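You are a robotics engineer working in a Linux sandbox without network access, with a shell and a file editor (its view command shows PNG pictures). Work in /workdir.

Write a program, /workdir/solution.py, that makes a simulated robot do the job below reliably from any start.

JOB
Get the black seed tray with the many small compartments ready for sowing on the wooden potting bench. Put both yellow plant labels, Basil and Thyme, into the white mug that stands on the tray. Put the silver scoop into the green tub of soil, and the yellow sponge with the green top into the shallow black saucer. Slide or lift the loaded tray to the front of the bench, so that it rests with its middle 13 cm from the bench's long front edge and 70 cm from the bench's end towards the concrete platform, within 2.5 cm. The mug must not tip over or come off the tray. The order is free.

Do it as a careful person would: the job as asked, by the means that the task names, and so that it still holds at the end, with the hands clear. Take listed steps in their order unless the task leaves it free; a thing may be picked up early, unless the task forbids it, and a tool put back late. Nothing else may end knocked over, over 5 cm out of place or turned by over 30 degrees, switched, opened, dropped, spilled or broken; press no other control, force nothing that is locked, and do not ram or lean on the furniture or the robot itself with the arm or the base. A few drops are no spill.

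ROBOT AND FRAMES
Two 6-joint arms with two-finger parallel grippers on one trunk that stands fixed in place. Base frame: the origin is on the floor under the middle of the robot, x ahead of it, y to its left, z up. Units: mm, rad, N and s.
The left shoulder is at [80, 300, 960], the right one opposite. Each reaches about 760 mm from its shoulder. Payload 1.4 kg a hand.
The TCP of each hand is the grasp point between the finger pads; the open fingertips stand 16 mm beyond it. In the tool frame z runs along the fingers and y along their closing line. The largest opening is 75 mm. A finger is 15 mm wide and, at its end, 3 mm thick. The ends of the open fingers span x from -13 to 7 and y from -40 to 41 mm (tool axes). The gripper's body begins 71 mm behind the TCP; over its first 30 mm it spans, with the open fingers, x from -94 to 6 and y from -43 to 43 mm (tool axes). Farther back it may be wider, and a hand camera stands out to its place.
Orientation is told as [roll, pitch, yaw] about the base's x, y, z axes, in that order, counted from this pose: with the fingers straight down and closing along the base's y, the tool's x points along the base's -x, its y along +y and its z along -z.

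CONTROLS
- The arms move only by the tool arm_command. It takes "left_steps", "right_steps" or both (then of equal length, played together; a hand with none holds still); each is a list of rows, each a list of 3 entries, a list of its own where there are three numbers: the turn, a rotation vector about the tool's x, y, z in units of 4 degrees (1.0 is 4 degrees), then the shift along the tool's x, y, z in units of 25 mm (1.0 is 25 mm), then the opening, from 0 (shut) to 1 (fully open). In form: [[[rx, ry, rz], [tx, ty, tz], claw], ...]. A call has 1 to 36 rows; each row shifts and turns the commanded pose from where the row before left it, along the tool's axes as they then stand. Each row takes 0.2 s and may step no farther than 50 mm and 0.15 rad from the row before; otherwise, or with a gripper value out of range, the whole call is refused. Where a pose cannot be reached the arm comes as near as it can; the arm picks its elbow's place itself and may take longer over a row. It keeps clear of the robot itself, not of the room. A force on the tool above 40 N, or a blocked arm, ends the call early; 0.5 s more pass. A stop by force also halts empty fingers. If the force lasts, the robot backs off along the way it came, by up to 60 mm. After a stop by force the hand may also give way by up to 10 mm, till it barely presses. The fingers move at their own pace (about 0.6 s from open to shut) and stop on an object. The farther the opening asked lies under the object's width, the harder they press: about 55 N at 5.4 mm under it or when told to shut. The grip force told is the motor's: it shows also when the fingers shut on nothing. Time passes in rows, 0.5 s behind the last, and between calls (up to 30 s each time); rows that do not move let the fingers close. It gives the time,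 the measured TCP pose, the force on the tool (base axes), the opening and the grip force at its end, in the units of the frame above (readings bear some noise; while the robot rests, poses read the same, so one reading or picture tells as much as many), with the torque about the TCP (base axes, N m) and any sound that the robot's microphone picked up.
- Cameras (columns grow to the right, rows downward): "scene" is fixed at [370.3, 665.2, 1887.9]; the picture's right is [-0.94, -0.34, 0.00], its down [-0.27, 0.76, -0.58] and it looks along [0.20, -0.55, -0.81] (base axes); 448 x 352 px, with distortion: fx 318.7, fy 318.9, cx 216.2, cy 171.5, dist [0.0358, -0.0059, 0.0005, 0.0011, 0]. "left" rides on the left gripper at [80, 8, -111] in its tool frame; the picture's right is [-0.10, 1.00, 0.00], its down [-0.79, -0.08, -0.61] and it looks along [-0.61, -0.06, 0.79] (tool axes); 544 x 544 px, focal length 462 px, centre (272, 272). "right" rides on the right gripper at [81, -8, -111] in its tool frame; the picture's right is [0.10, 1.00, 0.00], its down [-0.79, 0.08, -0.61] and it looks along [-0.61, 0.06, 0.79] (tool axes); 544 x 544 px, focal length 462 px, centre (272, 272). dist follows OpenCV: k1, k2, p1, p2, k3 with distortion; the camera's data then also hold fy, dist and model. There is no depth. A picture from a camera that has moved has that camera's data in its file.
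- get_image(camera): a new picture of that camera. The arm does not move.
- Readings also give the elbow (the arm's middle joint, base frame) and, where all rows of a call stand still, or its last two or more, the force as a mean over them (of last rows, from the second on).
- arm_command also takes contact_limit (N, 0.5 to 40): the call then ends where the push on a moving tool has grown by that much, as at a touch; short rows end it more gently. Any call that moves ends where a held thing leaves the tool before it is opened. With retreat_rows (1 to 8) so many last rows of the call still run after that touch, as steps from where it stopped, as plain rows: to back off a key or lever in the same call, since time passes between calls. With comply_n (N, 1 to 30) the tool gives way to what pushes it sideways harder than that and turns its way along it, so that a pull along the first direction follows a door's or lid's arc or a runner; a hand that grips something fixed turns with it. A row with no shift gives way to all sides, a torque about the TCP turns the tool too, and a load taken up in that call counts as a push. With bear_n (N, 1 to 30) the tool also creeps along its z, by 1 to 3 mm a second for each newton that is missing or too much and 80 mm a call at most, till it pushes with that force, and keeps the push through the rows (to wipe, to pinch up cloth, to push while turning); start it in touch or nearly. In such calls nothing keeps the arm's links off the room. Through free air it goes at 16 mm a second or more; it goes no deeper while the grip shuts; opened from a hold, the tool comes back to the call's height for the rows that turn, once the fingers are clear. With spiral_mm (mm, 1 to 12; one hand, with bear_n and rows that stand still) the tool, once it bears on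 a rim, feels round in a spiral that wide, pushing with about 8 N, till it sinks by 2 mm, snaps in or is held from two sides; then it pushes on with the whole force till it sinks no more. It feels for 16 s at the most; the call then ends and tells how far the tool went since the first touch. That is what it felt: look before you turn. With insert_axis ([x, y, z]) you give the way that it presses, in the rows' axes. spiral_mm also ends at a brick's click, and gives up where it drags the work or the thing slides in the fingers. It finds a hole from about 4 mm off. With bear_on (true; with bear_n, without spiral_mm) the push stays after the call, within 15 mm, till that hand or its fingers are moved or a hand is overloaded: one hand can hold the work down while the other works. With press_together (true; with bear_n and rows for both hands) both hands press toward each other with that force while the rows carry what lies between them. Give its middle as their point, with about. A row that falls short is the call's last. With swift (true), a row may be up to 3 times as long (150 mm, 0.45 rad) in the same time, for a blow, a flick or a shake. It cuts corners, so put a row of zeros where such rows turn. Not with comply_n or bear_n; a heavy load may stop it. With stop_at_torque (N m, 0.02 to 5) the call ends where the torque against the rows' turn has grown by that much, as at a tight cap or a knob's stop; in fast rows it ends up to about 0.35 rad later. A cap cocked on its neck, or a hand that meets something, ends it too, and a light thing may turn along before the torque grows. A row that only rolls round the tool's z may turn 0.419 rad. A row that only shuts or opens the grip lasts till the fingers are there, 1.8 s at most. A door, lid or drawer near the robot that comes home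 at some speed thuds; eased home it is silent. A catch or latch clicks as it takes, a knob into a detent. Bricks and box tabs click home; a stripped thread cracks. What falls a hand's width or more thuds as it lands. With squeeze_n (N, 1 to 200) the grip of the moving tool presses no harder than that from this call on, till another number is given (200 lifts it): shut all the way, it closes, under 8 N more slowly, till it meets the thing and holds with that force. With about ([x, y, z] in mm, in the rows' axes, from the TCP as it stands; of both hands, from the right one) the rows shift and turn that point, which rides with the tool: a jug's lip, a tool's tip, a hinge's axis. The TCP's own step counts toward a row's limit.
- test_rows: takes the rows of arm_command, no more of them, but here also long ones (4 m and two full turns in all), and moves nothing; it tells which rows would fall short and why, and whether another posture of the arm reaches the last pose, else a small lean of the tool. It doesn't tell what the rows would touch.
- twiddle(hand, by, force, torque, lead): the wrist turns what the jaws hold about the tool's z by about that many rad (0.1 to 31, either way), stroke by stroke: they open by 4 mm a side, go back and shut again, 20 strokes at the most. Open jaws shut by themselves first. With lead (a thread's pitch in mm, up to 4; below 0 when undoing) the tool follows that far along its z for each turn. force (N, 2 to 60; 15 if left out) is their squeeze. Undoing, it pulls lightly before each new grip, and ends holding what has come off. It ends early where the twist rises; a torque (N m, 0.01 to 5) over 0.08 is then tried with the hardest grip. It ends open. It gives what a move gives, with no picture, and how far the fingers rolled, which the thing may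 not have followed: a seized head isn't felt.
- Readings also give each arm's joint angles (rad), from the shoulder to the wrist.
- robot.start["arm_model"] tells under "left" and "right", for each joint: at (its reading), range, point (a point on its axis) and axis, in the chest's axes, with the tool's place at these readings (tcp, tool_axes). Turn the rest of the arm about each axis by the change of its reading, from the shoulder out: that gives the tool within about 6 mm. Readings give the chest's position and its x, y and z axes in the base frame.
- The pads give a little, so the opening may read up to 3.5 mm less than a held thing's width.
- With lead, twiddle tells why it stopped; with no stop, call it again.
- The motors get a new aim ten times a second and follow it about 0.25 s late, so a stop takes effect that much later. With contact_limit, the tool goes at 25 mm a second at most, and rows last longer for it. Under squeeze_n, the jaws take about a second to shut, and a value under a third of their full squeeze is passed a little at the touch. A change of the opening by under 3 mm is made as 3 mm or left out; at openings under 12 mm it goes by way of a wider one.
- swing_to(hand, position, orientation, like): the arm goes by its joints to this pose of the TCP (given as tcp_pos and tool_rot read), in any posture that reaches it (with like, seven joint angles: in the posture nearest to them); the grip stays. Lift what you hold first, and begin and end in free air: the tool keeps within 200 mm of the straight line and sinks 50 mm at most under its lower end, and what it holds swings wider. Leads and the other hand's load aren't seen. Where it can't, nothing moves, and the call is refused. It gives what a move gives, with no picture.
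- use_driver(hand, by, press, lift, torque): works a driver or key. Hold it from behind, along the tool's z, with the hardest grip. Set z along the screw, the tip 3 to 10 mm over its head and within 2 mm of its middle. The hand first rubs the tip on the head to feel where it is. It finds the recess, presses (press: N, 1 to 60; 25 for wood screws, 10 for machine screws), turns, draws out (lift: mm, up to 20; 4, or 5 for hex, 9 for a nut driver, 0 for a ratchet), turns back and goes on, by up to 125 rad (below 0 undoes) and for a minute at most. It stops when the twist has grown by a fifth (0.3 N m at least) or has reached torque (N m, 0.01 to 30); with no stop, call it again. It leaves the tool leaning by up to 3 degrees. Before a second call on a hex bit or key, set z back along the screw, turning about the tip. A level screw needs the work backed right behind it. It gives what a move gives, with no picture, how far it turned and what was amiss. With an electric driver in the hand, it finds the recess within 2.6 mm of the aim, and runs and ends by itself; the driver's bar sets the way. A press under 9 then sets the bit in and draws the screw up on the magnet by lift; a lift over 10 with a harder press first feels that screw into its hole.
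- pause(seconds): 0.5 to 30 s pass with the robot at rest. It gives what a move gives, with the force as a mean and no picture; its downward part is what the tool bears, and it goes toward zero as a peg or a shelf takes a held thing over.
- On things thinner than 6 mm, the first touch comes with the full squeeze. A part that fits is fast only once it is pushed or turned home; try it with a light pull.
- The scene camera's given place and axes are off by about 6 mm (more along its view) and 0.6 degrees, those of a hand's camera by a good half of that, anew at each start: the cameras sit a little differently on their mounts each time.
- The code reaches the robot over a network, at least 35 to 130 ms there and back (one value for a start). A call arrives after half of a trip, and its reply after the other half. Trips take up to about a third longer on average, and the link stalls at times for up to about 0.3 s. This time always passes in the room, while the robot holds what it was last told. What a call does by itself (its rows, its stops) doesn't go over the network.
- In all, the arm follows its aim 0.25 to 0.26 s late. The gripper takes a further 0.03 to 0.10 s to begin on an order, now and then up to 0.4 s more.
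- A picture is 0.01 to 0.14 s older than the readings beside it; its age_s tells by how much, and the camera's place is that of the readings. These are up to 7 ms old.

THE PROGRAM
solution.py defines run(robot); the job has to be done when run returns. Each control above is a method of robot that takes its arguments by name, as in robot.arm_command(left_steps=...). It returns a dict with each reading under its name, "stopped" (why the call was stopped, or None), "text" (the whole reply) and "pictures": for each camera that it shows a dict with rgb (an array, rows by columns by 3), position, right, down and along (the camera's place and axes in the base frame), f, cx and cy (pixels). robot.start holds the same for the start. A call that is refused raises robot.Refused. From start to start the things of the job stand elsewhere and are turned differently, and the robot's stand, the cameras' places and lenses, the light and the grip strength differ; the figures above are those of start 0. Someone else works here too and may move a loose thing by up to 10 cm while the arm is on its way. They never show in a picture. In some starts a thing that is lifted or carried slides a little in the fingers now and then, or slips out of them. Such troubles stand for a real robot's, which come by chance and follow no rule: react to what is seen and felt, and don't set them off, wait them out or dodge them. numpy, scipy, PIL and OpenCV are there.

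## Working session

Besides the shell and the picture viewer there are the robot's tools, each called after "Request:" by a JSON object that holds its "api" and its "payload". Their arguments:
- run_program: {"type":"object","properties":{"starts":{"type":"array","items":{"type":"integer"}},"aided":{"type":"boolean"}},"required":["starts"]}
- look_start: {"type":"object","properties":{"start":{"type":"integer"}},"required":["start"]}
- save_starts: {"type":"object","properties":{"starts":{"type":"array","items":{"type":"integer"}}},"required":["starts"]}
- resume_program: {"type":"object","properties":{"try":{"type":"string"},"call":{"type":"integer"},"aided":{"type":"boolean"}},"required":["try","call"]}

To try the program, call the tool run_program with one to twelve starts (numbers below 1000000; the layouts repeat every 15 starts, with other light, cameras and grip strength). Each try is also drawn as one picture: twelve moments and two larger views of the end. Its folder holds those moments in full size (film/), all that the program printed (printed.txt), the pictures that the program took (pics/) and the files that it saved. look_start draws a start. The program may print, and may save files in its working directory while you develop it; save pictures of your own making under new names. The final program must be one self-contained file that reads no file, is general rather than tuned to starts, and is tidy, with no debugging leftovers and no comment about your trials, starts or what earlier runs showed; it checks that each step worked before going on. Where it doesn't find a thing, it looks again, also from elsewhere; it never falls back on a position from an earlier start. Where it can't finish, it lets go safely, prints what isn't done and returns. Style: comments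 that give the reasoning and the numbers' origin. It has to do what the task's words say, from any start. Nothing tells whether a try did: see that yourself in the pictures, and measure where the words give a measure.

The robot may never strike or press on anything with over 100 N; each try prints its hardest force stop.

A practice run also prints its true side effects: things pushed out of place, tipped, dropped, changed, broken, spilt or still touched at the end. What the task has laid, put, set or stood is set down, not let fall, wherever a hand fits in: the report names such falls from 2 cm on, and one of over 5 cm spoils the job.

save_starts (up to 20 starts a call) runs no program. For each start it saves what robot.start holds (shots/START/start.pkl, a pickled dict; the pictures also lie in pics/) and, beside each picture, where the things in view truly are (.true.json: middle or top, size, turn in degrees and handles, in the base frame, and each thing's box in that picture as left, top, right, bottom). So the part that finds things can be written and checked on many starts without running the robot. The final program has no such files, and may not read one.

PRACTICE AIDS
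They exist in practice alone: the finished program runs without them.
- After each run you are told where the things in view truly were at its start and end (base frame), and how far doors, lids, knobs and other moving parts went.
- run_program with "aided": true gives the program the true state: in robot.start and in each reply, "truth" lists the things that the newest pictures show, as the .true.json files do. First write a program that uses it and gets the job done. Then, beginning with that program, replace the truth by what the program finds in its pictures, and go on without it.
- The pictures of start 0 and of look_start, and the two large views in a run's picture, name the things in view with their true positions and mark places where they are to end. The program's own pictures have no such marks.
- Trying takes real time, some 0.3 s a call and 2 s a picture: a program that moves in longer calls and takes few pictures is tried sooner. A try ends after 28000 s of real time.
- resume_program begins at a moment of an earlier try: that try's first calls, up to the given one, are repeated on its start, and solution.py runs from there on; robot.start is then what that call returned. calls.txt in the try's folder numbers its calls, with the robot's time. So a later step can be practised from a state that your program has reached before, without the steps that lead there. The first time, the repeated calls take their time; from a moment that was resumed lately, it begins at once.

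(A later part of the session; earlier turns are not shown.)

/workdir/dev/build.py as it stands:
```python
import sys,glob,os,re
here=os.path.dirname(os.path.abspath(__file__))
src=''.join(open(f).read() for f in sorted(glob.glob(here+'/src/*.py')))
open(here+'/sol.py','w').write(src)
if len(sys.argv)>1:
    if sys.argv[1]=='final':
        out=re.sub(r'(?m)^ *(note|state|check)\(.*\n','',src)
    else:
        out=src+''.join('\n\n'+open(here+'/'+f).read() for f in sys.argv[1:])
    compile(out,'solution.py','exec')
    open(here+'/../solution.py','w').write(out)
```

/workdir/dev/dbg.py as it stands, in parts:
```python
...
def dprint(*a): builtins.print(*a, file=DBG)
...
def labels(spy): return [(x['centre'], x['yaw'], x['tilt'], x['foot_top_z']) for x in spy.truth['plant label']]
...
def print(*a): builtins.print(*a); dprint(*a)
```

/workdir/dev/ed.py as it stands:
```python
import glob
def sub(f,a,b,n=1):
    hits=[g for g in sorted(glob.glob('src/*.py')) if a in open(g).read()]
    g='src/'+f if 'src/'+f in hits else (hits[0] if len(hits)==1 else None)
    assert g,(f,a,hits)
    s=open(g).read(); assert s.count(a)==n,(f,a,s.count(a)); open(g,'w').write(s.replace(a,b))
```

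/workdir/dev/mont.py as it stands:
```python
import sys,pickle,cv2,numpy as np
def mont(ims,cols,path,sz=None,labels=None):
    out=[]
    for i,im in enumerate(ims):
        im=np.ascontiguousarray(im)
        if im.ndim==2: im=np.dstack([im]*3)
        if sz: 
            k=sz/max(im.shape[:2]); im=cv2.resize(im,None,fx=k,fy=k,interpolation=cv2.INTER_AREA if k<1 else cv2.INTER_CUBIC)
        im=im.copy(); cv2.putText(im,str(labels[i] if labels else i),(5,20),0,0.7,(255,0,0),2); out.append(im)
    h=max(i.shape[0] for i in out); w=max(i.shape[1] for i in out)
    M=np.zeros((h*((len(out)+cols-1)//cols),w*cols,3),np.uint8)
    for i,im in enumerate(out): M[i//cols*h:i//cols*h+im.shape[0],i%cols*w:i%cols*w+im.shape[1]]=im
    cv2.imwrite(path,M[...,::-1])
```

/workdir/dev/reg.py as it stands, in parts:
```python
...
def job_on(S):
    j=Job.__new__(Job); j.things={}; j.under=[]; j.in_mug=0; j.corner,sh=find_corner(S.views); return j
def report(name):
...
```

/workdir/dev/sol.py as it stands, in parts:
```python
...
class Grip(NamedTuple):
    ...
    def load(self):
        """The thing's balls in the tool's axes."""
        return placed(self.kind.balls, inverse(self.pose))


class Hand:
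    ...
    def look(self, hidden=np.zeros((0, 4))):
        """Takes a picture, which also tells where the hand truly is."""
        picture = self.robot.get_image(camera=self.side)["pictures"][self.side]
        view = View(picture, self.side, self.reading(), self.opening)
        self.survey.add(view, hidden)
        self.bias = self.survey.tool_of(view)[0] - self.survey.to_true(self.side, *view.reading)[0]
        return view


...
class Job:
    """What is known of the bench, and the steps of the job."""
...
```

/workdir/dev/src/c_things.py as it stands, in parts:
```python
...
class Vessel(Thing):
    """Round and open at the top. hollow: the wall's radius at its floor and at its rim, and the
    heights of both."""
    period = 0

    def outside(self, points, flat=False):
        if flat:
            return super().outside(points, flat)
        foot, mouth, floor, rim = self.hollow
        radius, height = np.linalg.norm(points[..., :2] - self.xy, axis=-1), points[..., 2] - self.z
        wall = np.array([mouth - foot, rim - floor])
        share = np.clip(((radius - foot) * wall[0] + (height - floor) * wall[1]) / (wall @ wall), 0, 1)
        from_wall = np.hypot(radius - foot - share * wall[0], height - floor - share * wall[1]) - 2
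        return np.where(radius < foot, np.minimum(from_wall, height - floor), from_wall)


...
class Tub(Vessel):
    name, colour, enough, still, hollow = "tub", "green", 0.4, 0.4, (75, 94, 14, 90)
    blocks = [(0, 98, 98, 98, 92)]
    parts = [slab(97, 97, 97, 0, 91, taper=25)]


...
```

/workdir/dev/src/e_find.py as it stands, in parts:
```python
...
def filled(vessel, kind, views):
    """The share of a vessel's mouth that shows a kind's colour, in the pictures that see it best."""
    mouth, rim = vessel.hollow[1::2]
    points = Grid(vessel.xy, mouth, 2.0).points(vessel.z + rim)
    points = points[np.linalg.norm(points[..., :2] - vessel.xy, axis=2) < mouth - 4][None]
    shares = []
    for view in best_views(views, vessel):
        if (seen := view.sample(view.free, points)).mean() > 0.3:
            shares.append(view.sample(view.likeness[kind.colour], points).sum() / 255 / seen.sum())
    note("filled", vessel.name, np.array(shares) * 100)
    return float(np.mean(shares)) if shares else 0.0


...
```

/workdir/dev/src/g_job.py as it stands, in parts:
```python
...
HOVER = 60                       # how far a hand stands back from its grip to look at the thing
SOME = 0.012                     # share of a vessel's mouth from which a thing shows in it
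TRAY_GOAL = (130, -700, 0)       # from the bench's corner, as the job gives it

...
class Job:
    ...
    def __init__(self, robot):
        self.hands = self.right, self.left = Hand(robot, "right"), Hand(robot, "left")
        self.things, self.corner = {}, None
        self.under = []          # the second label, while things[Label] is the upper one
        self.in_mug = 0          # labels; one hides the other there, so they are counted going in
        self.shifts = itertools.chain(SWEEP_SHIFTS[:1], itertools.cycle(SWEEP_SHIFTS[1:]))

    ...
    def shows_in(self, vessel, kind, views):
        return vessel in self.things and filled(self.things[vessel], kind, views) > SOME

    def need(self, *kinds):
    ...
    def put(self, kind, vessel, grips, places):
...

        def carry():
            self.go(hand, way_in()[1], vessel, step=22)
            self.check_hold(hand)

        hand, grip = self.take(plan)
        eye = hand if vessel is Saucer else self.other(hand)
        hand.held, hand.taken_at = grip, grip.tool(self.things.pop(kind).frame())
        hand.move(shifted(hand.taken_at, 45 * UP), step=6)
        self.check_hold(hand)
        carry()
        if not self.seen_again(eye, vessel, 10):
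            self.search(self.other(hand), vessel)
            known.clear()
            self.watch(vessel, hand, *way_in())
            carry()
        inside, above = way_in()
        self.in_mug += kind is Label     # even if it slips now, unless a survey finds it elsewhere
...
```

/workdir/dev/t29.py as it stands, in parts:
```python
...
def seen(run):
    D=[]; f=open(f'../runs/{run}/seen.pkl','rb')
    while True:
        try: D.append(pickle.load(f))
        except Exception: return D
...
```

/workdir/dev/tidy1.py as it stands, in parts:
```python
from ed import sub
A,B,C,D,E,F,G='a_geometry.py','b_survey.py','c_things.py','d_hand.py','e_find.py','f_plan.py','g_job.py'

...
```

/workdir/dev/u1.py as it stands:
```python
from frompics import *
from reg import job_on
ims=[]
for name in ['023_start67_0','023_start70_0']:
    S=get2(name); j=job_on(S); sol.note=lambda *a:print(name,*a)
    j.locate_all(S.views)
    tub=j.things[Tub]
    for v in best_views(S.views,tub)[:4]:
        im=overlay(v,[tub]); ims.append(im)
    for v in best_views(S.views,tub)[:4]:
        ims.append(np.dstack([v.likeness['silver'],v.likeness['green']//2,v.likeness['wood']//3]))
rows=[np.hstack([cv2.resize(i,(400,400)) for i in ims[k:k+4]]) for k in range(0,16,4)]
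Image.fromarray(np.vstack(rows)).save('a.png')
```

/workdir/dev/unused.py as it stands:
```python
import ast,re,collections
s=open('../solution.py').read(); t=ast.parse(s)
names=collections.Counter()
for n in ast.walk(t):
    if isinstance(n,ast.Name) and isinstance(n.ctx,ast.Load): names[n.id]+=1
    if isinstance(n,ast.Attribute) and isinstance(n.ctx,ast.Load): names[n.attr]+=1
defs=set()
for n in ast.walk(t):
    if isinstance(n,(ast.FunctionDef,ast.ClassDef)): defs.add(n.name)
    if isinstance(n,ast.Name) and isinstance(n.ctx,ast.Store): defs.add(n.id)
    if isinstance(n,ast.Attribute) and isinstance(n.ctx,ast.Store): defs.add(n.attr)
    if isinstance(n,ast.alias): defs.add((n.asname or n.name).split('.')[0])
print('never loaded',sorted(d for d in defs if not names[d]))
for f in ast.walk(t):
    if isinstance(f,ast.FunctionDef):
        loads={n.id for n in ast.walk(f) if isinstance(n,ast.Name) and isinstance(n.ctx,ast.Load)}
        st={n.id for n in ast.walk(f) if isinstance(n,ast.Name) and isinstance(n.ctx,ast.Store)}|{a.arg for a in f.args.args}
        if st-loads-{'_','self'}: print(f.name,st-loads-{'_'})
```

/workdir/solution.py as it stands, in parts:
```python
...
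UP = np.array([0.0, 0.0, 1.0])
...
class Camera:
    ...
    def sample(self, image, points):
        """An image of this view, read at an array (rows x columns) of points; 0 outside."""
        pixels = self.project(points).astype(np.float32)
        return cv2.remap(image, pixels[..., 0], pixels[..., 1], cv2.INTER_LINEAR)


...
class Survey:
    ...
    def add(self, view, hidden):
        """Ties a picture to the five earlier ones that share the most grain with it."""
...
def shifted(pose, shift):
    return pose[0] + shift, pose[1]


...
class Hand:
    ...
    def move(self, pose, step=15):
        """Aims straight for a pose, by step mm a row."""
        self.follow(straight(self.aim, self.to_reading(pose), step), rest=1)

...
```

```bash
cd /workdir/dev; cat > u4.py <<'EOF'
import pickle,glob,os,numpy as np
D={v:[] for v in ('Tub','Mug','Saucer')}
for f in sorted(glob.glob('st/*.pkl')):
    o=pickle.load(open(f,'rb')); n=os.path.basename(f)[:-4]; T=o['T']; first=n.endswith('_0')
    if T:
        sc=T.get('soil scoop',[None])[0]; tub=sc['centre'][2]>925
        m=np.array(T['enamel mug'][0]['centre'][:2])-[16,0]
        mug=any(x['centre'][2]>950 and np.linalg.norm(m-x['centre'][:2])<50 for x in T['plant label'])
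        sau=np.linalg.norm(np.subtract(T['sponge'][0]['centre'][:2],T['black pot saucer'][0]['centre'][:2]))<80
    else: tub=not(first or '67' in n or '70' in n); mug=sau=not first
    for v,inn in (('Tub',tub),('Mug',mug),('Saucer',sau)):
        if v in o['mouth'] and o['mouth'][v]: D[v].append((inn,n[9:],o['mouth'][v]))
        else: print(n,'no',v)
for v in D:
    for th in (None,64,128,190,230):
        f=lambda L:np.mean([(l[1]>th).mean() if th else l[1].mean()/255 for l in L])*100
        e=sorted([(round(float(f(L)),2),n) for inn,n,L in D[v] if not inn])[::-1][:4]
        i=sorted([(round(float(f(L)),2),n) for inn,n,L in D[v] if inn])[:5]
        print(v,th,'empty',e,'| in',i)
EOF
python3 u4.py; grep -h "^filled tub \[[0-9. ]*\]$" ../runs/0*/debug.txt | awk 'NF==3' | sort -t[ -k2 -n | head -8;  grep -h "^filled mug \[[0-9. ]*\]$" ../runs/0*/debug.txt | awk 'NF==3' | sort -t[ -k2 -n | head -12; grep -h "^filled saucer \[[0-9. ]*\]$" ../runs/0*/debug.txt | awk 'NF==3' | sort -t[ -k2 -n | head -8
```

```text
Tub None empty [(3.71, '67_2'), (3.39, '70_0'), (3.38, '67_1'), (2.77, '67_0')] | in [(13.64, '44_3'), (14.97, '39_1'), (16.32, '39_2'), (16.84, '48_1'), (18.35, '43_2')]
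Tub 64 empty [(5.46, '70_0'), (5.45, '67_2'), (5.27, '67_1'), (4.35, '67_0')] | in [(16.05, '44_3'), (17.86, '39_1'), (18.78, '39_2'), (19.77, '43_2'), (20.61, '59_1')]
Tub 128 empty [(0.43, '67_1'), (0.42, '67_2'), (0.09, '67_0'), (0.04, '70_0')] | in [(13.27, '44_3'), (13.91, '39_1'), (15.64, '39_2'), (16.44, '48_1'), (18.27, '43_2')]
Tub 190 empty [(0.0, '72_0'), (0.0, '71_0'), (0.0, '70_1'), (0.0, '70_0')] | in [(10.8, '44_3'), (11.56, '39_1'), (12.2, '48_1'), (13.55, '39_2'), (16.51, '59_1')]
Tub 230 empty [(0.0, '72_0'), (0.0, '71_0'), (0.0, '70_1'), (0.0, '70_0')] | in [(9.12, '44_3'), (10.11, '39_1'), (10.31, '48_1'), (12.06, '39_2'), (15.24, '59_1')]
Mug None empty [(0.0, '72_0'), (0.0, '71_0'), (0.0, '70_0'), (0.0, '69_0')] | in [(2.4, '32_4'), (3.56, '32_3'), (9.13, '30_3'), (9.95, '38_1'), (10.78, '38_4')]
Mug 64 empty [(0.0, '72_0'), (0.0, '71_0'), (0.0, '70_0'), (0.0, '69_0')] | in [(2.75, '32_4'), (3.99, '32_3'), (9.57, '30_3'), (10.45, '38_1'), (11.25, '38_4')]
Mug 128 empty [(0.0, '72_0'), (0.0, '71_0'), (0.0, '70_0'), (0.0, '69_0')] | in [(2.41, '32_4'), (3.59, '32_3'), (9.17, '30_3'), (9.93, '38_1'), (10.82, '38_4')]
Mug 190 empty [(0.0, '72_0'), (0.0, '71_0'), (0.0, '70_0'), (0.0, '69_0')] | in [(2.06, '32_4'), (3.1, '32_3'), (8.65, '30_3'), (9.48, '38_1'), (10.26, '38_4')]
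Mug 230 empty [(0.0, '72_0'), (0.0, '71_0'), (0.0, '70_0'), (0.0, '69_0')] | in [(1.77, '32_4'), (2.75, '32_3'), (8.34, '30_3'), (8.89, '38_1'), (9.77, '38_4')]
Saucer None empty [(8.9, '46_9'), (8.58, '46_6'), (6.21, '46_2'), (6.15, '46_5')] | in [(48.9, '47_1'), (49.13, '45_1'), (50.36, '53_1'), (55.49, '55_5'), (56.12, '55_2')]
Saucer 64 empty [(9.38, '46_9'), (8.92, '46_6'), (6.54, '46_2'), (6.46, '46_5')] | in [(51.37, '47_1'), (51.5, '45_1'), (52.91, '53_1'), (58.96, '55_5'), (59.36, '55_2')]
Saucer 128 empty [(8.91, '46_9'), (8.58, '46_6'), (6.21, '46_2'), (6.15, '46_5')] | in [(48.4, '45_1'), (49.08, '47_1'), (50.37, '53_1'), (56.67, '55_5'), (57.1, '55_2')]
Saucer 190 empty [(8.49, '46_9'), (8.25, '46_6'), (5.87, '46_5'), (5.87, '46_2')] | in [(46.54, '47_1'), (47.21, '45_1'), (47.98, '53_1'), (51.25, '55_5'), (52.18, '55_2')]
Saucer 230 empty [(8.07, '46_9'), (7.93, '46_6'), (5.6, '46_2'), (5.59, '46_5')] | in [(45.01, '47_1'), (46.19, '45_1'), (46.9, '53_1'), (49.83, '55_5'), (50.65, '55_2')]
filled tub [1.9]
filled tub [1.9]
filled tub [3.8]
filled tub [4.]
filled tub [4.4]
filled tub [9.5]
filled tub [11.7]
filled tub [13.2]
filled mug [6.8]
filled mug [10.6]
filled mug [12.3]
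filled mug [14.5]
filled mug [15.6]
filled mug [15.9]
filled mug [15.9]
filled mug [17.2]
filled mug [17.9]
filled mug [21.3]
filled mug [32.9]
filled mug [33.7]
filled saucer [25.1]
filled saucer [31.]
filled saucer [31.9]
filled saucer [38.5]
filled saucer [38.6]
filled saucer [41.6]
filled saucer [46.5]
filled saucer [47.]
```

```bash
cd /workdir/dev; python3 - <<'EOF'
from ed import sub
C,E,G='c_things.py','e_find.py','g_job.py'
sub(E,'''    """The share of a vessel's mouth that shows a kind's colour, in the pictures that see it best."""
''','''    """The share of a vessel's mouth that shows a kind's colour, in the pictures that see it best.
    Only plain colour counts, as the sheen on a wall is faintly like silver."""
''')
sub(E,'''            shares.append(view.sample(view.likeness[kind.colour], points).sum() / 255 / seen.sum())
''','''            shares.append((view.sample(view.likeness[kind.colour], points) > 200).sum() / seen.sum())
''')
sub(C,'''    """Round and open at the top. hollow: the wall's radius at its floor and at its rim, and the
    heights of both."""
    period = 0
''','''    """Round and open at the top. hollow: the wall's radius at its floor and at its rim, and the
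    heights of both. some: the share of its mouth from which a thing shows in it; a label that
    stands edge on fills 2 %."""
    period, some = 0, 0.012
''')
sub(C,'''    name, colour, enough, still, hollow = "tub", "green", 0.4, 0.4, (75, 94, 14, 90)
''','''    name, colour, enough, still, hollow = "tub", "green", 0.4, 0.4, (75, 94, 14, 90)
    some = 0.04          # the scoop fills a tenth or more
''')
sub(G,'''SOME = 0.012                     # share of a vessel's mouth from which a thing shows in it
''','')
sub(G,'''        return vessel in self.things and filled(self.things[vessel], kind, views) > SOME
''','''        """What has never been picked up cannot be in a vessel, whatever glints there."""
        return (kind in self.picked and vessel in self.things
                and filled(self.things[vessel], kind, views) > vessel.some)
''')
sub(G,'''        self.shifts = itertools''','''        self.picked = set()      # the kinds that a hand has held
        self.shifts = itertools''')
sub(G,'''        hand.move(shifted(hand.taken_at, 45 * UP), step=6)
''','''        self.picked.add(kind)
        hand.move(shifted(hand.taken_at, 45 * UP), step=6)
''')
EOF
sed -i 's/j.in_mug=0; j.corner/j.in_mug=0; j.picked={Label,Sponge,Scoop}; j.corner/' reg.py
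python3 build.py final; python3 unused.py; md5sum ../solution.py; python3 u1.py | grep -i "scoop\|filled"
```

```text
never loaded ['_']
d4796f9ddba7a8cdf302a79da4dd987b  ../solution.py
023_start67_0 filled saucer [0. 0. 0. 0. 0.]
023_start67_0 filled tub [0. 0. 0. 0. 0.]
023_start67_0 scoop [477.5 243.3  91.5] 0.34935313955099856
023_start67_0 filled mug [0. 0. 0. 0. 0.]
023_start70_0 filled saucer [0. 0. 0. 0. 0.]
023_start70_0 filled tub [0. 0. 0. 0.]
023_start70_0 scoop [483.5 439.8  90.5] 0.5811362739994739
023_start70_0 filled mug [0. 0. 0. 0. 0.]
```

Request:
{"api": "run_program", "payload": {"starts": [73,74,75,76,77,78]}}

```text
start 73: the program ran to its end; ended at 534 s after 246 calls; force stops 0; side effects: none; picture: runs/024_start73/film.png
truly, at the start (base frame, mm): plant label middle [510.0, -120.0, 883.0], turned 0.0 degrees; enamel mug middle [576.0, 90.0, 970.0], turned 0.0 degrees; plant label middle [494.0, -144.0, 881.0], turned -110.0 degrees; soil scoop middle [491.0, 409.0, 901.0], turned -88.0 degrees; green soil tub middle [664.0, 456.0, 926.0], turned -75.0 degrees; sponge middle [641.0, -93.0, 896.0]; black pot saucer middle [630.0, -300.0, 892.0], turned 0.0 degrees; seed tray middle [581.0, 135.0, 905.0], turned 6.0 degrees; potting bench top top [760.0, -80.0, 880.0], turned -90.0 degrees; hand brush middle [540.0, -500.0, 919.0], turned -88.0 degrees; left potting bench drawer middle [680.0, 243.0, 741.0], slid to 0.0 (shut 0.0, open 385.0); right potting bench drawer middle [680.0, -402.0, 741.0], slid to -0.0 (shut 0.0, open 385.0)
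truly, at the end (base frame, mm): plant label middle [562.0, -79.0, 976.0], turned -116.0 degrees; enamel mug middle [579.0, -81.0, 970.0], turned 1.0 degrees; plant label middle [560.0, -88.0, 982.0], turned -74.0 degrees; soil scoop middle [672.0, 419.0, 952.0], turned -76.0 degrees; green soil tub middle [664.0, 456.0, 926.0], turned -75.0 degrees; sponge middle [637.0, -301.0, 900.0]; black pot saucer middle [630.0, -300.0, 892.0], turned 0.0 degrees; seed tray middle [584.0, -34.0, 905.0], turned 7.0 degrees; hand brush middle [540.0, -500.0, 919.0], turned -88.0 degrees
truly, parts that move: left potting bench drawer slides from 0 (shut) to 385 (open) mm: 0 at the start, 0 to 0 on the way, 0 at the end; right potting bench drawer slides from 0 (shut) to 385 (open) mm: -0 at the start, -0 to -0 on the way, -0 at the end; desk fan speed dial turns from 0 (shut) to 120 (open) degrees: 0 at the start, 0 to 0 on the way, 0 at the end; desk fan vanes turns from 0 (shut) to 180 (open) degrees: 0 at the start, 0 to 0 on the way, 0 at the end; small spray bottle trigger turns from 0 (shut) to 20 (open) degrees: -0 at the start, -0 to -0 on the way, -0 at the end
The job is done.

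start 74: the program ran to its end; ended at 688 s after 313 calls; force stops 0; side effects: none; picture: runs/024_start74/film.png
truly, at the start (base frame, mm): plant label middle [510.0, -220.0, 882.0], turned -1.0 degrees; enamel mug middle [582.0, -12.0, 970.0], turned 0.0 degrees; plant label middle [531.0, -256.0, 881.0], turned 151.0 degrees; soil scoop middle [499.0, 340.0, 901.0], turned 90.0 degrees; green soil tub middle [663.0, 351.0, 926.0], turned 167.0 degrees; sponge middle [665.0, -195.0, 896.0]; black pot saucer middle [669.0, -416.0, 892.0], turned 176.0 degrees; seed tray middle [587.0, 33.0, 905.0], turned 6.0 degrees; potting bench top top [760.0, -180.0, 880.0], turned -90.0 degrees; left potting bench drawer middle [680.0, 143.0, 741.0], slid to 0.0 (shut 0.0, open 385.0); hand brush middle [540.0, -600.0, 919.0], turned -88.0 degrees; right potting bench drawer middle [680.0, -502.0, 741.0], slid to -0.0 (shut 0.0, open 385.0)
truly, at the end (base frame, mm): plant label middle [564.0, -170.0, 976.0], turned -117.0 degrees; enamel mug middle [582.0, -173.0, 970.0], turned 0.0 degrees; plant label middle [559.0, -174.0, 980.0], turned -88.0 degrees; soil scoop middle [658.0, 382.0, 951.0], turned 85.0 degrees; green soil tub middle [663.0, 351.0, 926.0], turned 167.0 degrees; sponge middle [670.0, -415.0, 900.0]; black pot saucer middle [669.0, -416.0, 892.0], turned 176.0 degrees; seed tray middle [587.0, -126.0, 905.0], turned 5.0 degrees; potting bench top top [760.0, -180.0, 880.0], turned -90.0 degrees; hand brush middle [540.0, -600.0, 919.0], turned -88.0 degrees
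truly, parts that move: left potting bench drawer slides from 0 (shut) to 385 (open) mm: 0 at the start, 0 to 0 on the way, 0 at the end; right potting bench drawer slides from 0 (shut) to 385 (open) mm: -0 at the start, -0 to -0 on the way, -0 at the end; small spray bottle trigger turns from 0 (shut) to 20 (open) degrees: -0 at the start, -0 to -0 on the way, -0 at the end; desk fan speed dial turns from 0 (shut) to 120 (open) degrees: 0 at the start, 0 to 0 on the way, 0 at the end; desk fan vanes turns from 0 (shut) to 180 (open) degrees: 0 at the start, 0 to 0 on the way, 0 at the end
Looking again, as the right arm was stopped: stopped in row 6 (right hand): the held thing left the tool; the commanded pose is now the measured one.
The job is done.

start 75: the program ran to its end; ended at 869 s after 419 calls; force stops 0; side effects: none; picture: runs/024_start75/film.png
truly, at the start (base frame, mm): plant label middle [510.0, -170.0, 883.0], turned 0.0 degrees; enamel mug middle [601.0, 26.0, 970.0], turned 0.0 degrees; plant label middle [495.0, -239.0, 881.0], turned 7.0 degrees; soil scoop middle [495.0, 390.0, 901.0], turned 90.0 degrees; green soil tub middle [683.0, 428.0, 926.0], turned -93.0 degrees; sponge middle [623.0, -177.0, 896.0]; black pot saucer middle [658.0, -400.0, 892.0], turned -89.0 degrees; seed tray middle [606.0, 71.0, 905.0], turned 6.0 degrees; potting bench top top [760.0, -130.0, 880.0], turned -90.0 degrees; hand brush middle [540.0, -550.0, 919.0], turned -88.0 degrees; left potting bench drawer middle [680.0, 193.0, 741.0], slid to 0.0 (shut 0.0, open 385.0); right potting bench drawer middle [680.0, -452.0, 741.0], slid to -0.0 (shut 0.0, open 385.0)
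truly, at the end (base frame, mm): enamel mug middle [579.0, -118.0, 970.0], turned 0.0 degrees; plant label middle [560.0, -117.0, 977.0], turned -93.0 degrees; soil scoop middle [670.0, 457.0, 951.0], turned 101.0 degrees; green soil tub middle [683.0, 428.0, 926.0], turned -93.0 degrees; sponge middle [655.0, -400.0, 900.0]; black pot saucer middle [658.0, -400.0, 892.0], turned -89.0 degrees; seed tray middle [585.0, -74.0, 905.0], turned 5.0 degrees; potting bench top top [760.0, -130.0, 880.0], turned -90.0 degrees; hand brush middle [540.0, -550.0, 919.0], turned -88.0 degrees
truly, parts that move: left potting bench drawer slides from 0 (shut) to 385 (open) mm: 0 at the start, 0 to 0 on the way, 0 at the end; right potting bench drawer slides from 0 (shut) to 385 (open) mm: -0 at the start, -0 to -0 on the way, -0 at the end; desk fan speed dial turns from 0 (shut) to 120 (open) degrees: 0 at the start, 0 to 0 on the way, 0 at the end; small spray bottle trigger turns from 0 (shut) to 20 (open) degrees: -0 at the start, -0 to -0 on the way, -0 at the end; desk fan vanes turns from 0 (shut) to 180 (open) degrees: 0 at the start, 0 to 0 on the way, 0 at the end
Looking again, as the right arm was stopped: stopped in row 35 (right hand): the held thing left the tool; the commanded pose is now the measured one.
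Looking again, as the label was not found.
Looking again, as the label was not found.
Looking again, as the label was not found.
Not done: the labels are not both known to be in the mug.

start 76: the program ran to its end; ended at 900 s after 424 calls; force stops 0; side effects: none; picture: runs/024_start76/film.png
truly, at the start (base frame, mm): plant label middle [560.0, -170.0, 881.0], turned 0.0 degrees; enamel mug middle [627.0, 48.0, 970.0], turned 0.0 degrees; plant label middle [546.0, -234.0, 882.0], turned -19.0 degrees; soil scoop middle [529.0, 387.0, 901.0], turned 89.0 degrees; green soil tub middle [700.0, 410.0, 926.0], turned 0.0 degrees; sponge middle [666.0, -98.0, 896.0]; black pot saucer middle [713.0, -425.0, 892.0], turned -82.0 degrees; seed tray middle [632.0, 93.0, 905.0], turned 6.0 degrees; potting bench top top [810.0, -130.0, 880.0], turned -90.0 degrees; hand brush middle [590.0, -550.0, 919.0], turned -88.0 degrees; left potting bench drawer middle [730.0, 193.0, 741.0], slid to 0.0 (shut 0.0, open 385.0); right potting bench drawer middle [730.0, -452.0, 741.0], slid to -0.0 (shut 0.0, open 385.0)
truly, at the end (base frame, mm): plant label middle [612.0, -122.0, 977.0], turned -63.0 degrees; enamel mug middle [631.0, -119.0, 970.0], turned 4.0 degrees; plant label middle [614.0, -121.0, 977.0], turned -64.0 degrees; soil scoop middle [684.0, 439.0, 952.0], turned 121.0 degrees; green soil tub middle [700.0, 410.0, 926.0], turned 0.0 degrees; sponge middle [709.0, -423.0, 900.0]; black pot saucer middle [713.0, -425.0, 892.0], turned -82.0 degrees; seed tray middle [633.0, -74.0, 905.0], turned 10.0 degrees; potting bench top top [810.0, -130.0, 880.0], turned -90.0 degrees; hand brush middle [590.0, -550.0, 919.0], turned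 -88.0 degrees
truly, parts that move: left potting bench drawer slides from 0 (shut) to 385 (open) mm: 0 at the start, 0 to 0 on the way, 0 at the end; right potting bench drawer slides from 0 (shut) to 385 (open) mm: -0 at the start, -0 to -0 on the way, -0 at the end; small spray bottle trigger turns from 0 (shut) to 20 (open) degrees: -0 at the start, -0 to -0 on the way, -0 at the end; desk fan speed dial turns from 0 (shut) to 120 (open) degrees: 0 at the start, 0 to 0 on the way, 0 at the end; desk fan vanes turns from 0 (shut) to 180 (open) degrees: 0 at the start, 0 to 0 on the way, 0 at the end
Looking again, as the right arm was stopped: stopped in row 28 (right hand): the held thing left the tool; the commanded pose is now the measured one.
Looking again, as the label was not found.
Looking again, as the label was not found.
Looking again, as the label was not found.
Not done: the labels are not both known to be in the mug.

start 77: the program ran to its end; ended at 608 s after 282 calls; force stops 0; side effects: none; picture: runs/024_start77/film.png
truly, at the start (base frame, mm): plant label middle [509.0, -170.0, 883.0], turned -2.0 degrees; enamel mug middle [645.0, 35.0, 970.0], turned 0.0 degrees; plant label middle [520.0, -230.0, 881.0], turned 0.0 degrees; soil scoop middle [487.0, 408.0, 901.0], turned 93.0 degrees; green soil tub middle [680.0, 420.0, 926.0], turned -177.0 degrees; sponge middle [672.0, -164.0, 896.0]; black pot saucer middle [630.0, -350.0, 892.0], turned 0.0 degrees; seed tray middle [650.0, 80.0, 905.0], turned 6.0 degrees; potting bench top top [760.0, -130.0, 880.0], turned -90.0 degrees; hand brush middle [540.0, -550.0, 919.0], turned -88.0 degrees; right potting bench drawer middle [680.0, -452.0, 741.0],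 slid to -0.0 (shut 0.0, open 385.0); left potting bench drawer middle [680.0, 193.0, 741.0], slid to 0.0 (shut 0.0, open 385.0)
truly, at the end (base frame, mm): enamel mug middle [585.0, -124.0, 970.0], turned 4.0 degrees; plant label middle [566.0, -124.0, 979.0], turned -108.0 degrees; soil scoop middle [680.0, 460.0, 954.0], turned 88.0 degrees; green soil tub middle [680.0, 420.0, 926.0], turned -177.0 degrees; sponge middle [635.0, -348.0, 900.0]; black pot saucer middle [630.0, -350.0, 892.0], turned 0.0 degrees; seed tray middle [587.0, -77.0, 905.0], turned 10.0 degrees; potting bench top top [760.0, -130.0, 880.0], turned -90.0 degrees; hand brush middle [540.0, -550.0, 919.0], turned -88.0 degrees
truly, parts that move: right potting bench drawer slides from 0 (shut) to 385 (open) mm: -0 at the start, -0 to -0 on the way, -0 at the end; left potting bench drawer slides from 0 (shut) to 385 (open) mm: 0 at the start, 0 to 0 on the way, 0 at the end; desk fan vanes turns from 0 (shut) to 180 (open) degrees: 0 at the start, 0 to 0 on the way, 0 at the end; small spray bottle trigger turns from 0 (shut) to 20 (open) degrees: -0 at the start, -0 to -0 on the way, -0 at the end; desk fan speed dial turns from 0 (shut) to 120 (open) degrees: 0 at the start, 0 to 0 on the way, 0 at the end
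The job is done.

start 78: the program ran to its end; ended at 556 s after 259 calls; force stops 0; side effects: none; picture: runs/024_start78/film.png
truly, at the start (base frame, mm): plant label middle [510.0, -170.0, 882.0], turned 0.0 degrees; enamel mug middle [581.0, 59.0, 970.0], turned 0.0 degrees; plant label middle [491.0, -259.0, 881.0], turned -7.0 degrees; soil scoop middle [481.0, 447.0, 901.0], turned 88.0 degrees; green soil tub middle [667.0, 399.0, 926.0], turned -88.0 degrees; sponge middle [602.0, -130.0, 896.0]; black pot saucer middle [630.0, -350.0, 892.0], turned 0.0 degrees; seed tray middle [586.0, 104.0, 905.0], turned 6.0 degrees; potting bench top top [760.0, -130.0, 880.0], turned -90.0 degrees; hand brush middle [540.0, -550.0, 919.0], turned -88.0 degrees; left potting bench drawer middle [680.0, 193.0, 741.0], slid to 0.0 (shut 0.0, open 385.0); right potting bench drawer middle [680.0, -452.0, 741.0], slid to -0.0 (shut 0.0, open 385.0)
truly, at the end (base frame, mm): enamel mug middle [583.0, -126.0, 970.0], turned 0.0 degrees; plant label middle [565.0, -130.0, 977.0], turned -85.0 degrees; soil scoop middle [661.0, 445.0, 956.0], turned 108.0 degrees; green soil tub middle [667.0, 399.0, 926.0], turned -88.0 degrees; sponge middle [631.0, -350.0, 900.0]; black pot saucer middle [630.0, -350.0, 892.0], turned 0.0 degrees; seed tray middle [588.0, -81.0, 905.0], turned 6.0 degrees; potting bench top top [760.0, -130.0, 880.0], turned -90.0 degrees; hand brush middle [540.0, -550.0, 919.0], turned -88.0 degrees
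truly, parts that move: left potting bench drawer slides from 0 (shut) to 385 (open) mm: 0 at the start, 0 to 0 on the way, 0 at the end; right potting bench drawer slides from 0 (shut) to 385 (open) mm: -0 at the start, -0 to -0 on the way, -0 at the end; desk fan speed dial turns from 0 (shut) to 120 (open) degrees: 0 at the start, 0 to 0 on the way, 0 at the end; desk fan vanes turns from 0 (shut) to 180 (open) degrees: 0 at the start, 0 to 0 on the way, 0 at the end; small spray bottle trigger turns from 0 (shut) to 20 (open) degrees: -0 at the start, -0 to -0 on the way, -0 at the end
The job is done.
```

```bash
cd /workdir/runs; md5sum ../solution.py; for s in 74 75 76; do echo == $s; cat 024_start$s/printed.txt | cut -c1-150; grep -n -i "stop\|left the" 024_start$s/calls.txt | head; ls 024_start$s/pics/*.png | sed 's/.*\///; s/.png//' | tr '\n' ' ' | cut -c1-900; echo; done
```

```text
d4796f9ddba7a8cdf302a79da4dd987b  ../solution.py
== 74
Looking again, as the right arm was stopped: stopped in row 6 (right hand): the held thing left the tool; the commanded pose is now the measured one.
The job is done.
000_left 000_right 000_scene 008_right 011_right 013_right 016_right 018_right 021_right 023_right 026_right 028_right 032_right 034_right 038_left 041_left 043_left 046_left 048_left 051_left 053_left 056_left 058_left 062_left 064_left 069_right 078_right 083_right 086_right 087_right 101_right 109_right 115_right 120_right 123_right 124_left 134_left 137_right 143_right 148_right 154_right 155_left 168_right 170_right 172_right 174_right 176_right 179_right 181_right 183_right 185_right 189_right 191_right 194_left 196_left 199_left 201_left 203_left 205_left 207_left 209_left 212_left 215_left 217_left 223_left 229_left 237_left 240_left 244_left 248_left 261_right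 274_right 281_left 287_left 298_left 301_left 304_left 309_right 311_right 313_right 315_right 317_right 319_right 321_right 323_right 325_right 329_right 331_right 334_left 336_left 338_left 340_left 342_left 344_left 346

== 75
Looking again, as the right arm was stopped: stopped in row 35 (right hand): the held thing left the tool; the commanded pose is now the measured one.
Looking again, as the label was not found.
Looking again, as the label was not found.
Looking again, as the label was not found.
Not done: the labels are not both known to be in the mug.
000_left 000_right 000_scene 008_right 011_right 013_right 016_right 018_right 021_right 023_right 026_right 028_right 032_right 034_right 038_left 041_left 043_left 046_left 048_left 051_left 053_left 056_left 058_left 062_left 064_left 069_right 077_right 082_right 086_right 087_right 097_right 105_right 111_right 116_right 119_right 120_left 132_left 135_right 141_right 146_right 157_right 159_right 161_right 163_right 165_right 168_right 170_right 172_right 174_right 178_right 180_right 183_left 185_left 188_left 190_left 192_left 194_left 196_left 198_left 201_left 204_left 206_left 212_left 218_left 225_right 236_right 243_right 245_right 247_right 249_right 251_right 253_right 255_right 257_right 260_right 263_right 265_right 268_left 270_left 273_left 275_left 277_left 279_left 281_left 283_left 285_left 289_left 291_left 294_right 296_right 298_right 301_right 303_right 305_righ

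== 76
Looking again, as the right arm was stopped: stopped in row 28 (right hand): the held thing left the tool; the commanded pose is now the measured one.
Looking again, as the label was not found.
Looking again, as the label was not found.
Looking again, as the label was not found.
Not done: the labels are not both known to be in the mug.
000_left 000_right 000_scene 008_right 011_right 013_right 016_right 018_right 021_right 023_right 026_right 028_right 032_right 034_right 038_left 041_left 043_left 046_left 048_left 051_left 053_left 056_left 058_left 062_left 064_left 069_right 075_right 080_right 084_right 085_right 099_right 106_right 112_right 117_right 122_right 123_left 132_left 135_right 141_right 146_right 157_right 159_right 161_right 163_right 165_right 168_right 170_right 172_right 174_right 178_right 180_right 183_left 185_left 188_left 190_left 192_left 194_left 196_left 198_left 201_left 204_left 206_left 212_left 219_left 226_right 238_right 245_right 247_right 249_right 251_right 253_right 255_right 257_right 259_right 262_right 265_right 267_right 270_left 272_left 275_left 277_left 279_left 281_left 283_left 285_left 287_left 291_left 293_left 296_right 298_right 300_right 303_right 305_right 307_righ
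```

View /workdir/runs/024_start75/film.png

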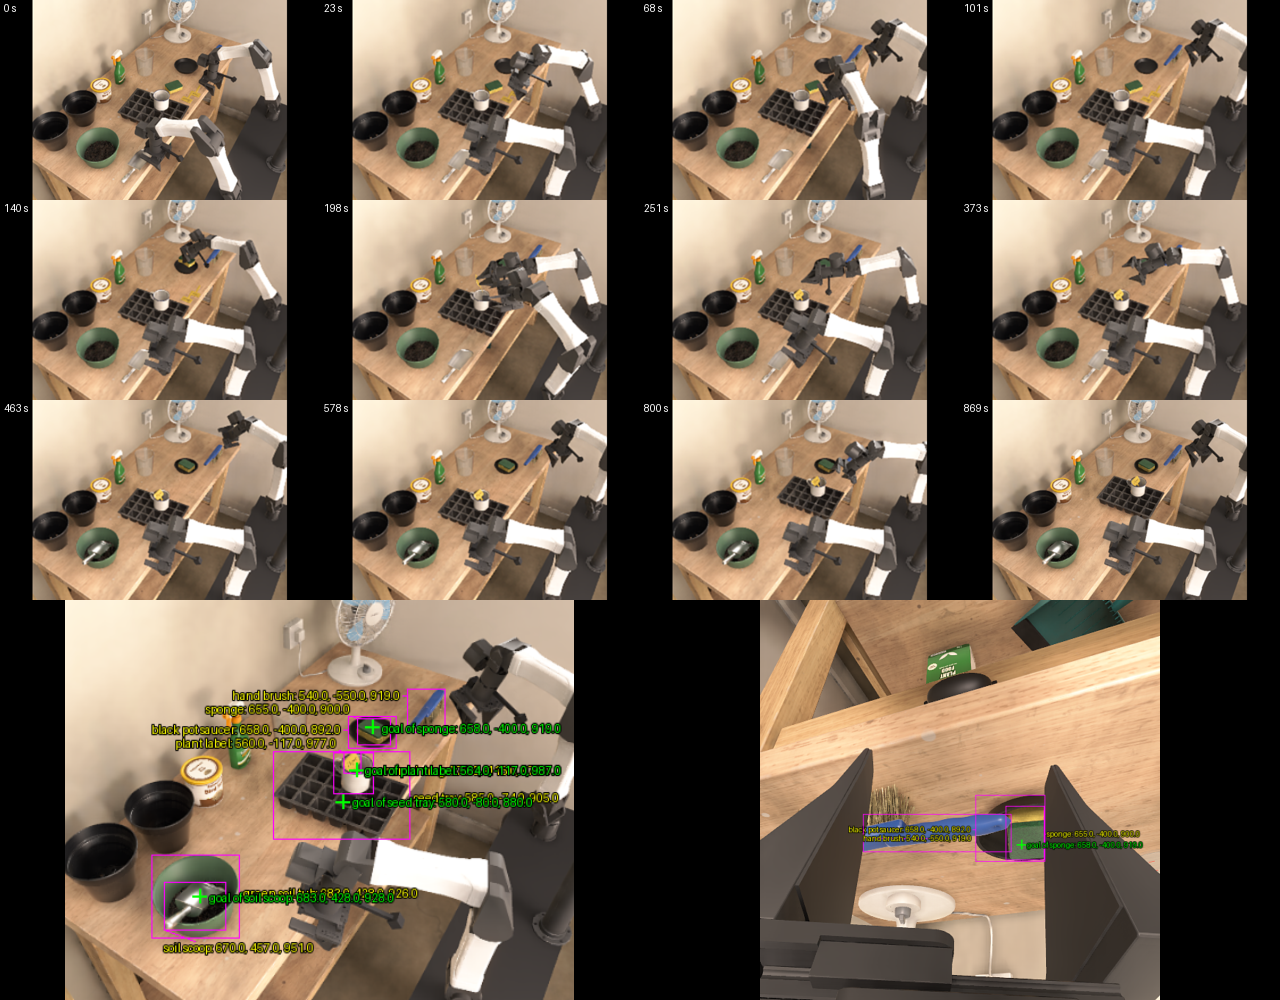

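```bash
cd /workdir/dev; for s in 74 75 76; do sed -n '128,158p' ../runs/024_start$s/calls.txt | sed 's/ arm_command//; s/ get_image/*/' | tr '\n' ';'; echo; done; python3 - <<'EOF'
from mont import mont
from PIL import Image
import numpy as np
L=[(75,'141_right'),(75,'146_right'),(75,'163_right'),(75,'174_right'),(76,'141_right'),(76,'146_right'),(76,'163_right'),(76,'174_right'),(74,'143_right'),(74,'148_right'),(74,'154_right'),(74,'155_left')]
mont([np.asarray(Image.open(f'../runs/024_start{s}/pics/{n}.png').convert('RGB')) for s,n in L],4,'a.png',380,[f'{s} {n}' for s,n in L])
EOF
```

```text
128 252.1 s;129 253.2 s;130 255.7 s;131 263.5 s;132 264.9 s;133 265.8 s;134 267.6 s;135 275.4 s;136 277.4 s;137 280.0 s;138 280.1 s*;139 283.0 s;140 283.1 s*;141 286.3 s;142 286.4 s*;143 289.2 s;144 289.3 s*;145 291.8 s;146 291.9 s*;147 296.2 s;148 296.2 s*;149 299.0 s;150 299.0 s*;151 302.1 s;152 302.2 s*;153 305.2 s;154 305.2 s*;155 313.5 s;156 314.5 s;157 314.6 s*;158 317.7 s;
128 264.4 s*;129 267.4 s;130 267.4 s*;131 270.6 s;132 270.7 s*;133 273.5 s;134 273.6 s*;135 276.2 s;136 276.2 s*;137 280.5 s;138 280.5 s*;139 283.2 s;140 283.3 s*;141 286.3 s;142 286.4 s*;143 289.3 s;144 289.5 s*;145 297.6 s;146 298.6 s;147 298.6 s*;148 301.9 s;149 301.9 s*;150 307.1 s;151 309.7 s;152 309.8 s*;153 312.7 s;154 312.8 s*;155 316.0 s;156 316.1 s*;157 318.9 s;158 318.9 s*;
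128 270.2 s*;129 273.2 s;130 273.2 s*;131 276.5 s;132 276.6 s*;133 279.5 s;134 279.5 s*;135 282.2 s;136 282.2 s*;137 286.5 s;138 286.6 s*;139 289.4 s;140 289.4 s*;141 292.5 s;142 292.5 s*;143 295.5 s;144 295.6 s*;145 303.8 s;146 304.8 s;147 304.9 s*;148 308.0 s;149 308.1 s*;150 313.3 s;151 315.9 s;152 316.0 s*;153 319.0 s;154 319.1 s*;155 322.4 s;156 322.4 s*;157 325.3 s;158 325.4 s*;
```

View /workdir/dev/a.png

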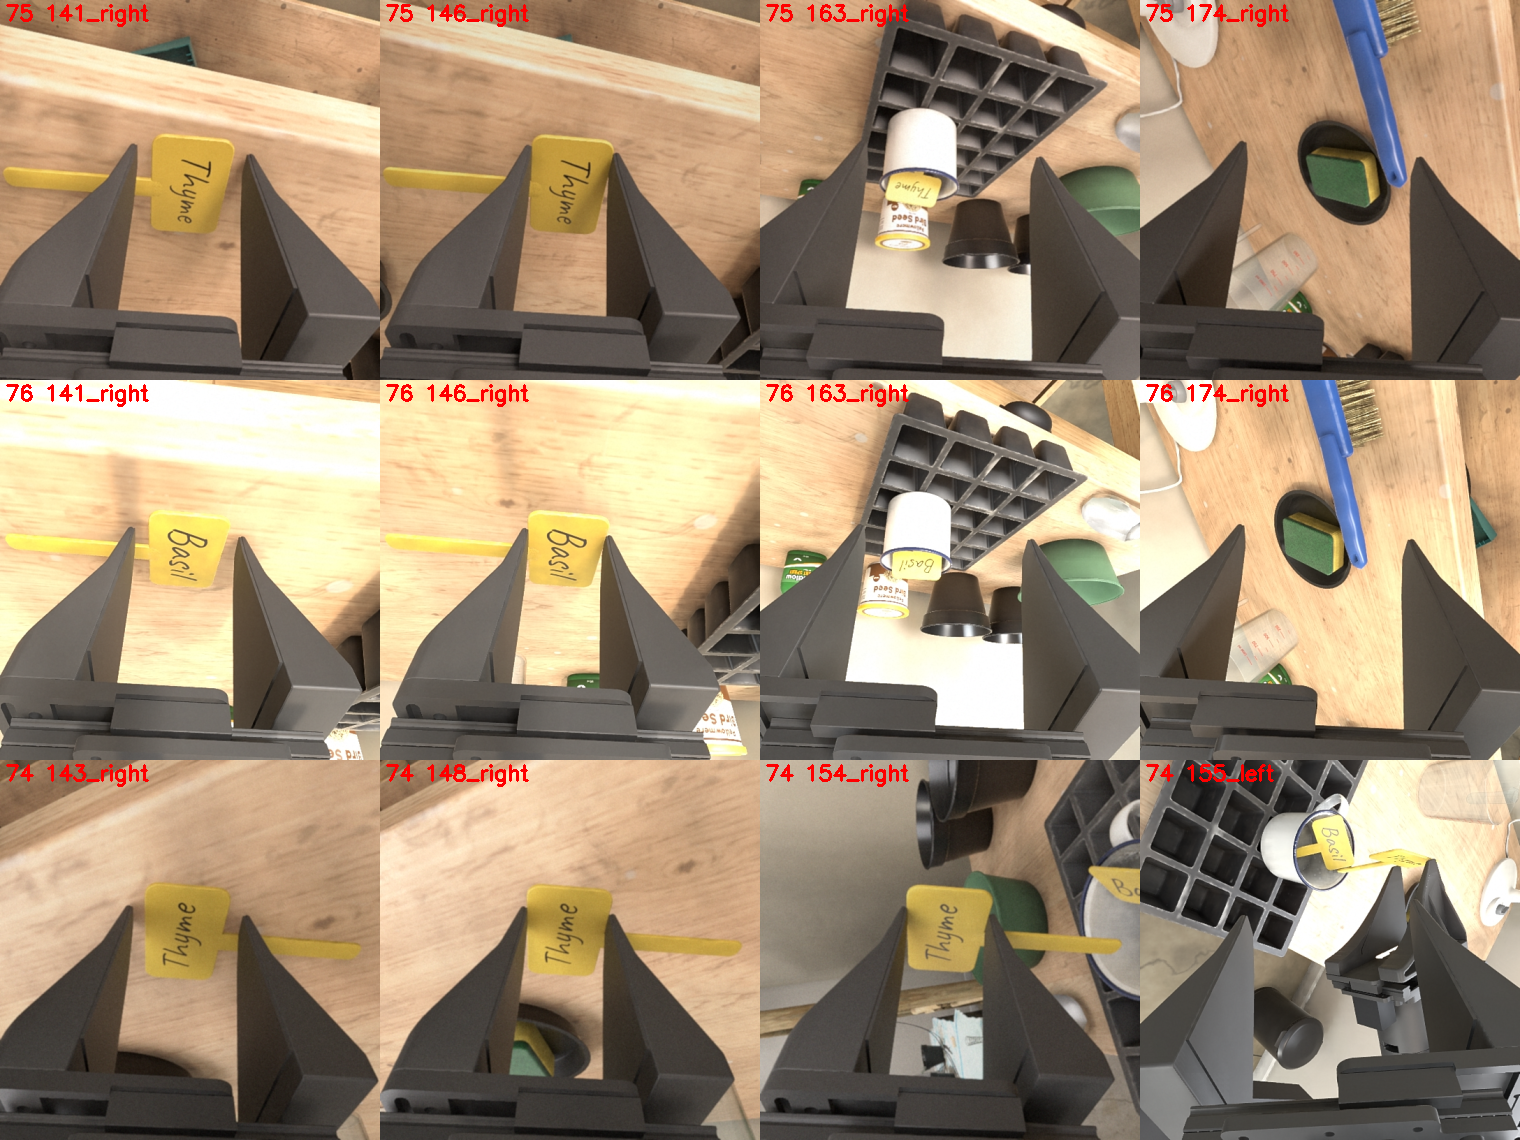

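```bash
cd /workdir/dev; cat > stop.py <<'EOF'
class Halt(BaseException): pass
def _halt(self): raise Halt()
_put_labels = Job.put_labels
def _labels_then_halt(self):
    try: _put_labels(self)
    except Failed as e: print('FAILED', e)
    spy = self.left.robot; spy.get_image(camera='left'); dprint('end', labels(spy))
    raise Halt()
Job.put_labels = _labels_then_halt
_run = run
def run(robot):
    try: _run(robot)
    except Halt: pass
EOF
python3 build.py dbg.py stop.py; python3 - <<'EOF'
from mont import mont
from PIL import Image
import numpy as np
L=[(75,'120_left'),(75,'132_left'),(76,'123_left'),(76,'132_left'),(74,'134_left'),(74,'155_left')]
mont([np.asarray(Image.open(f'../runs/024_start{s}/pics/{n}.png').convert('RGB')) for s,n in L],3,'a.png',480,[f'{s} {n}' for s,n in L])
EOF
```

```text
(no output)
```

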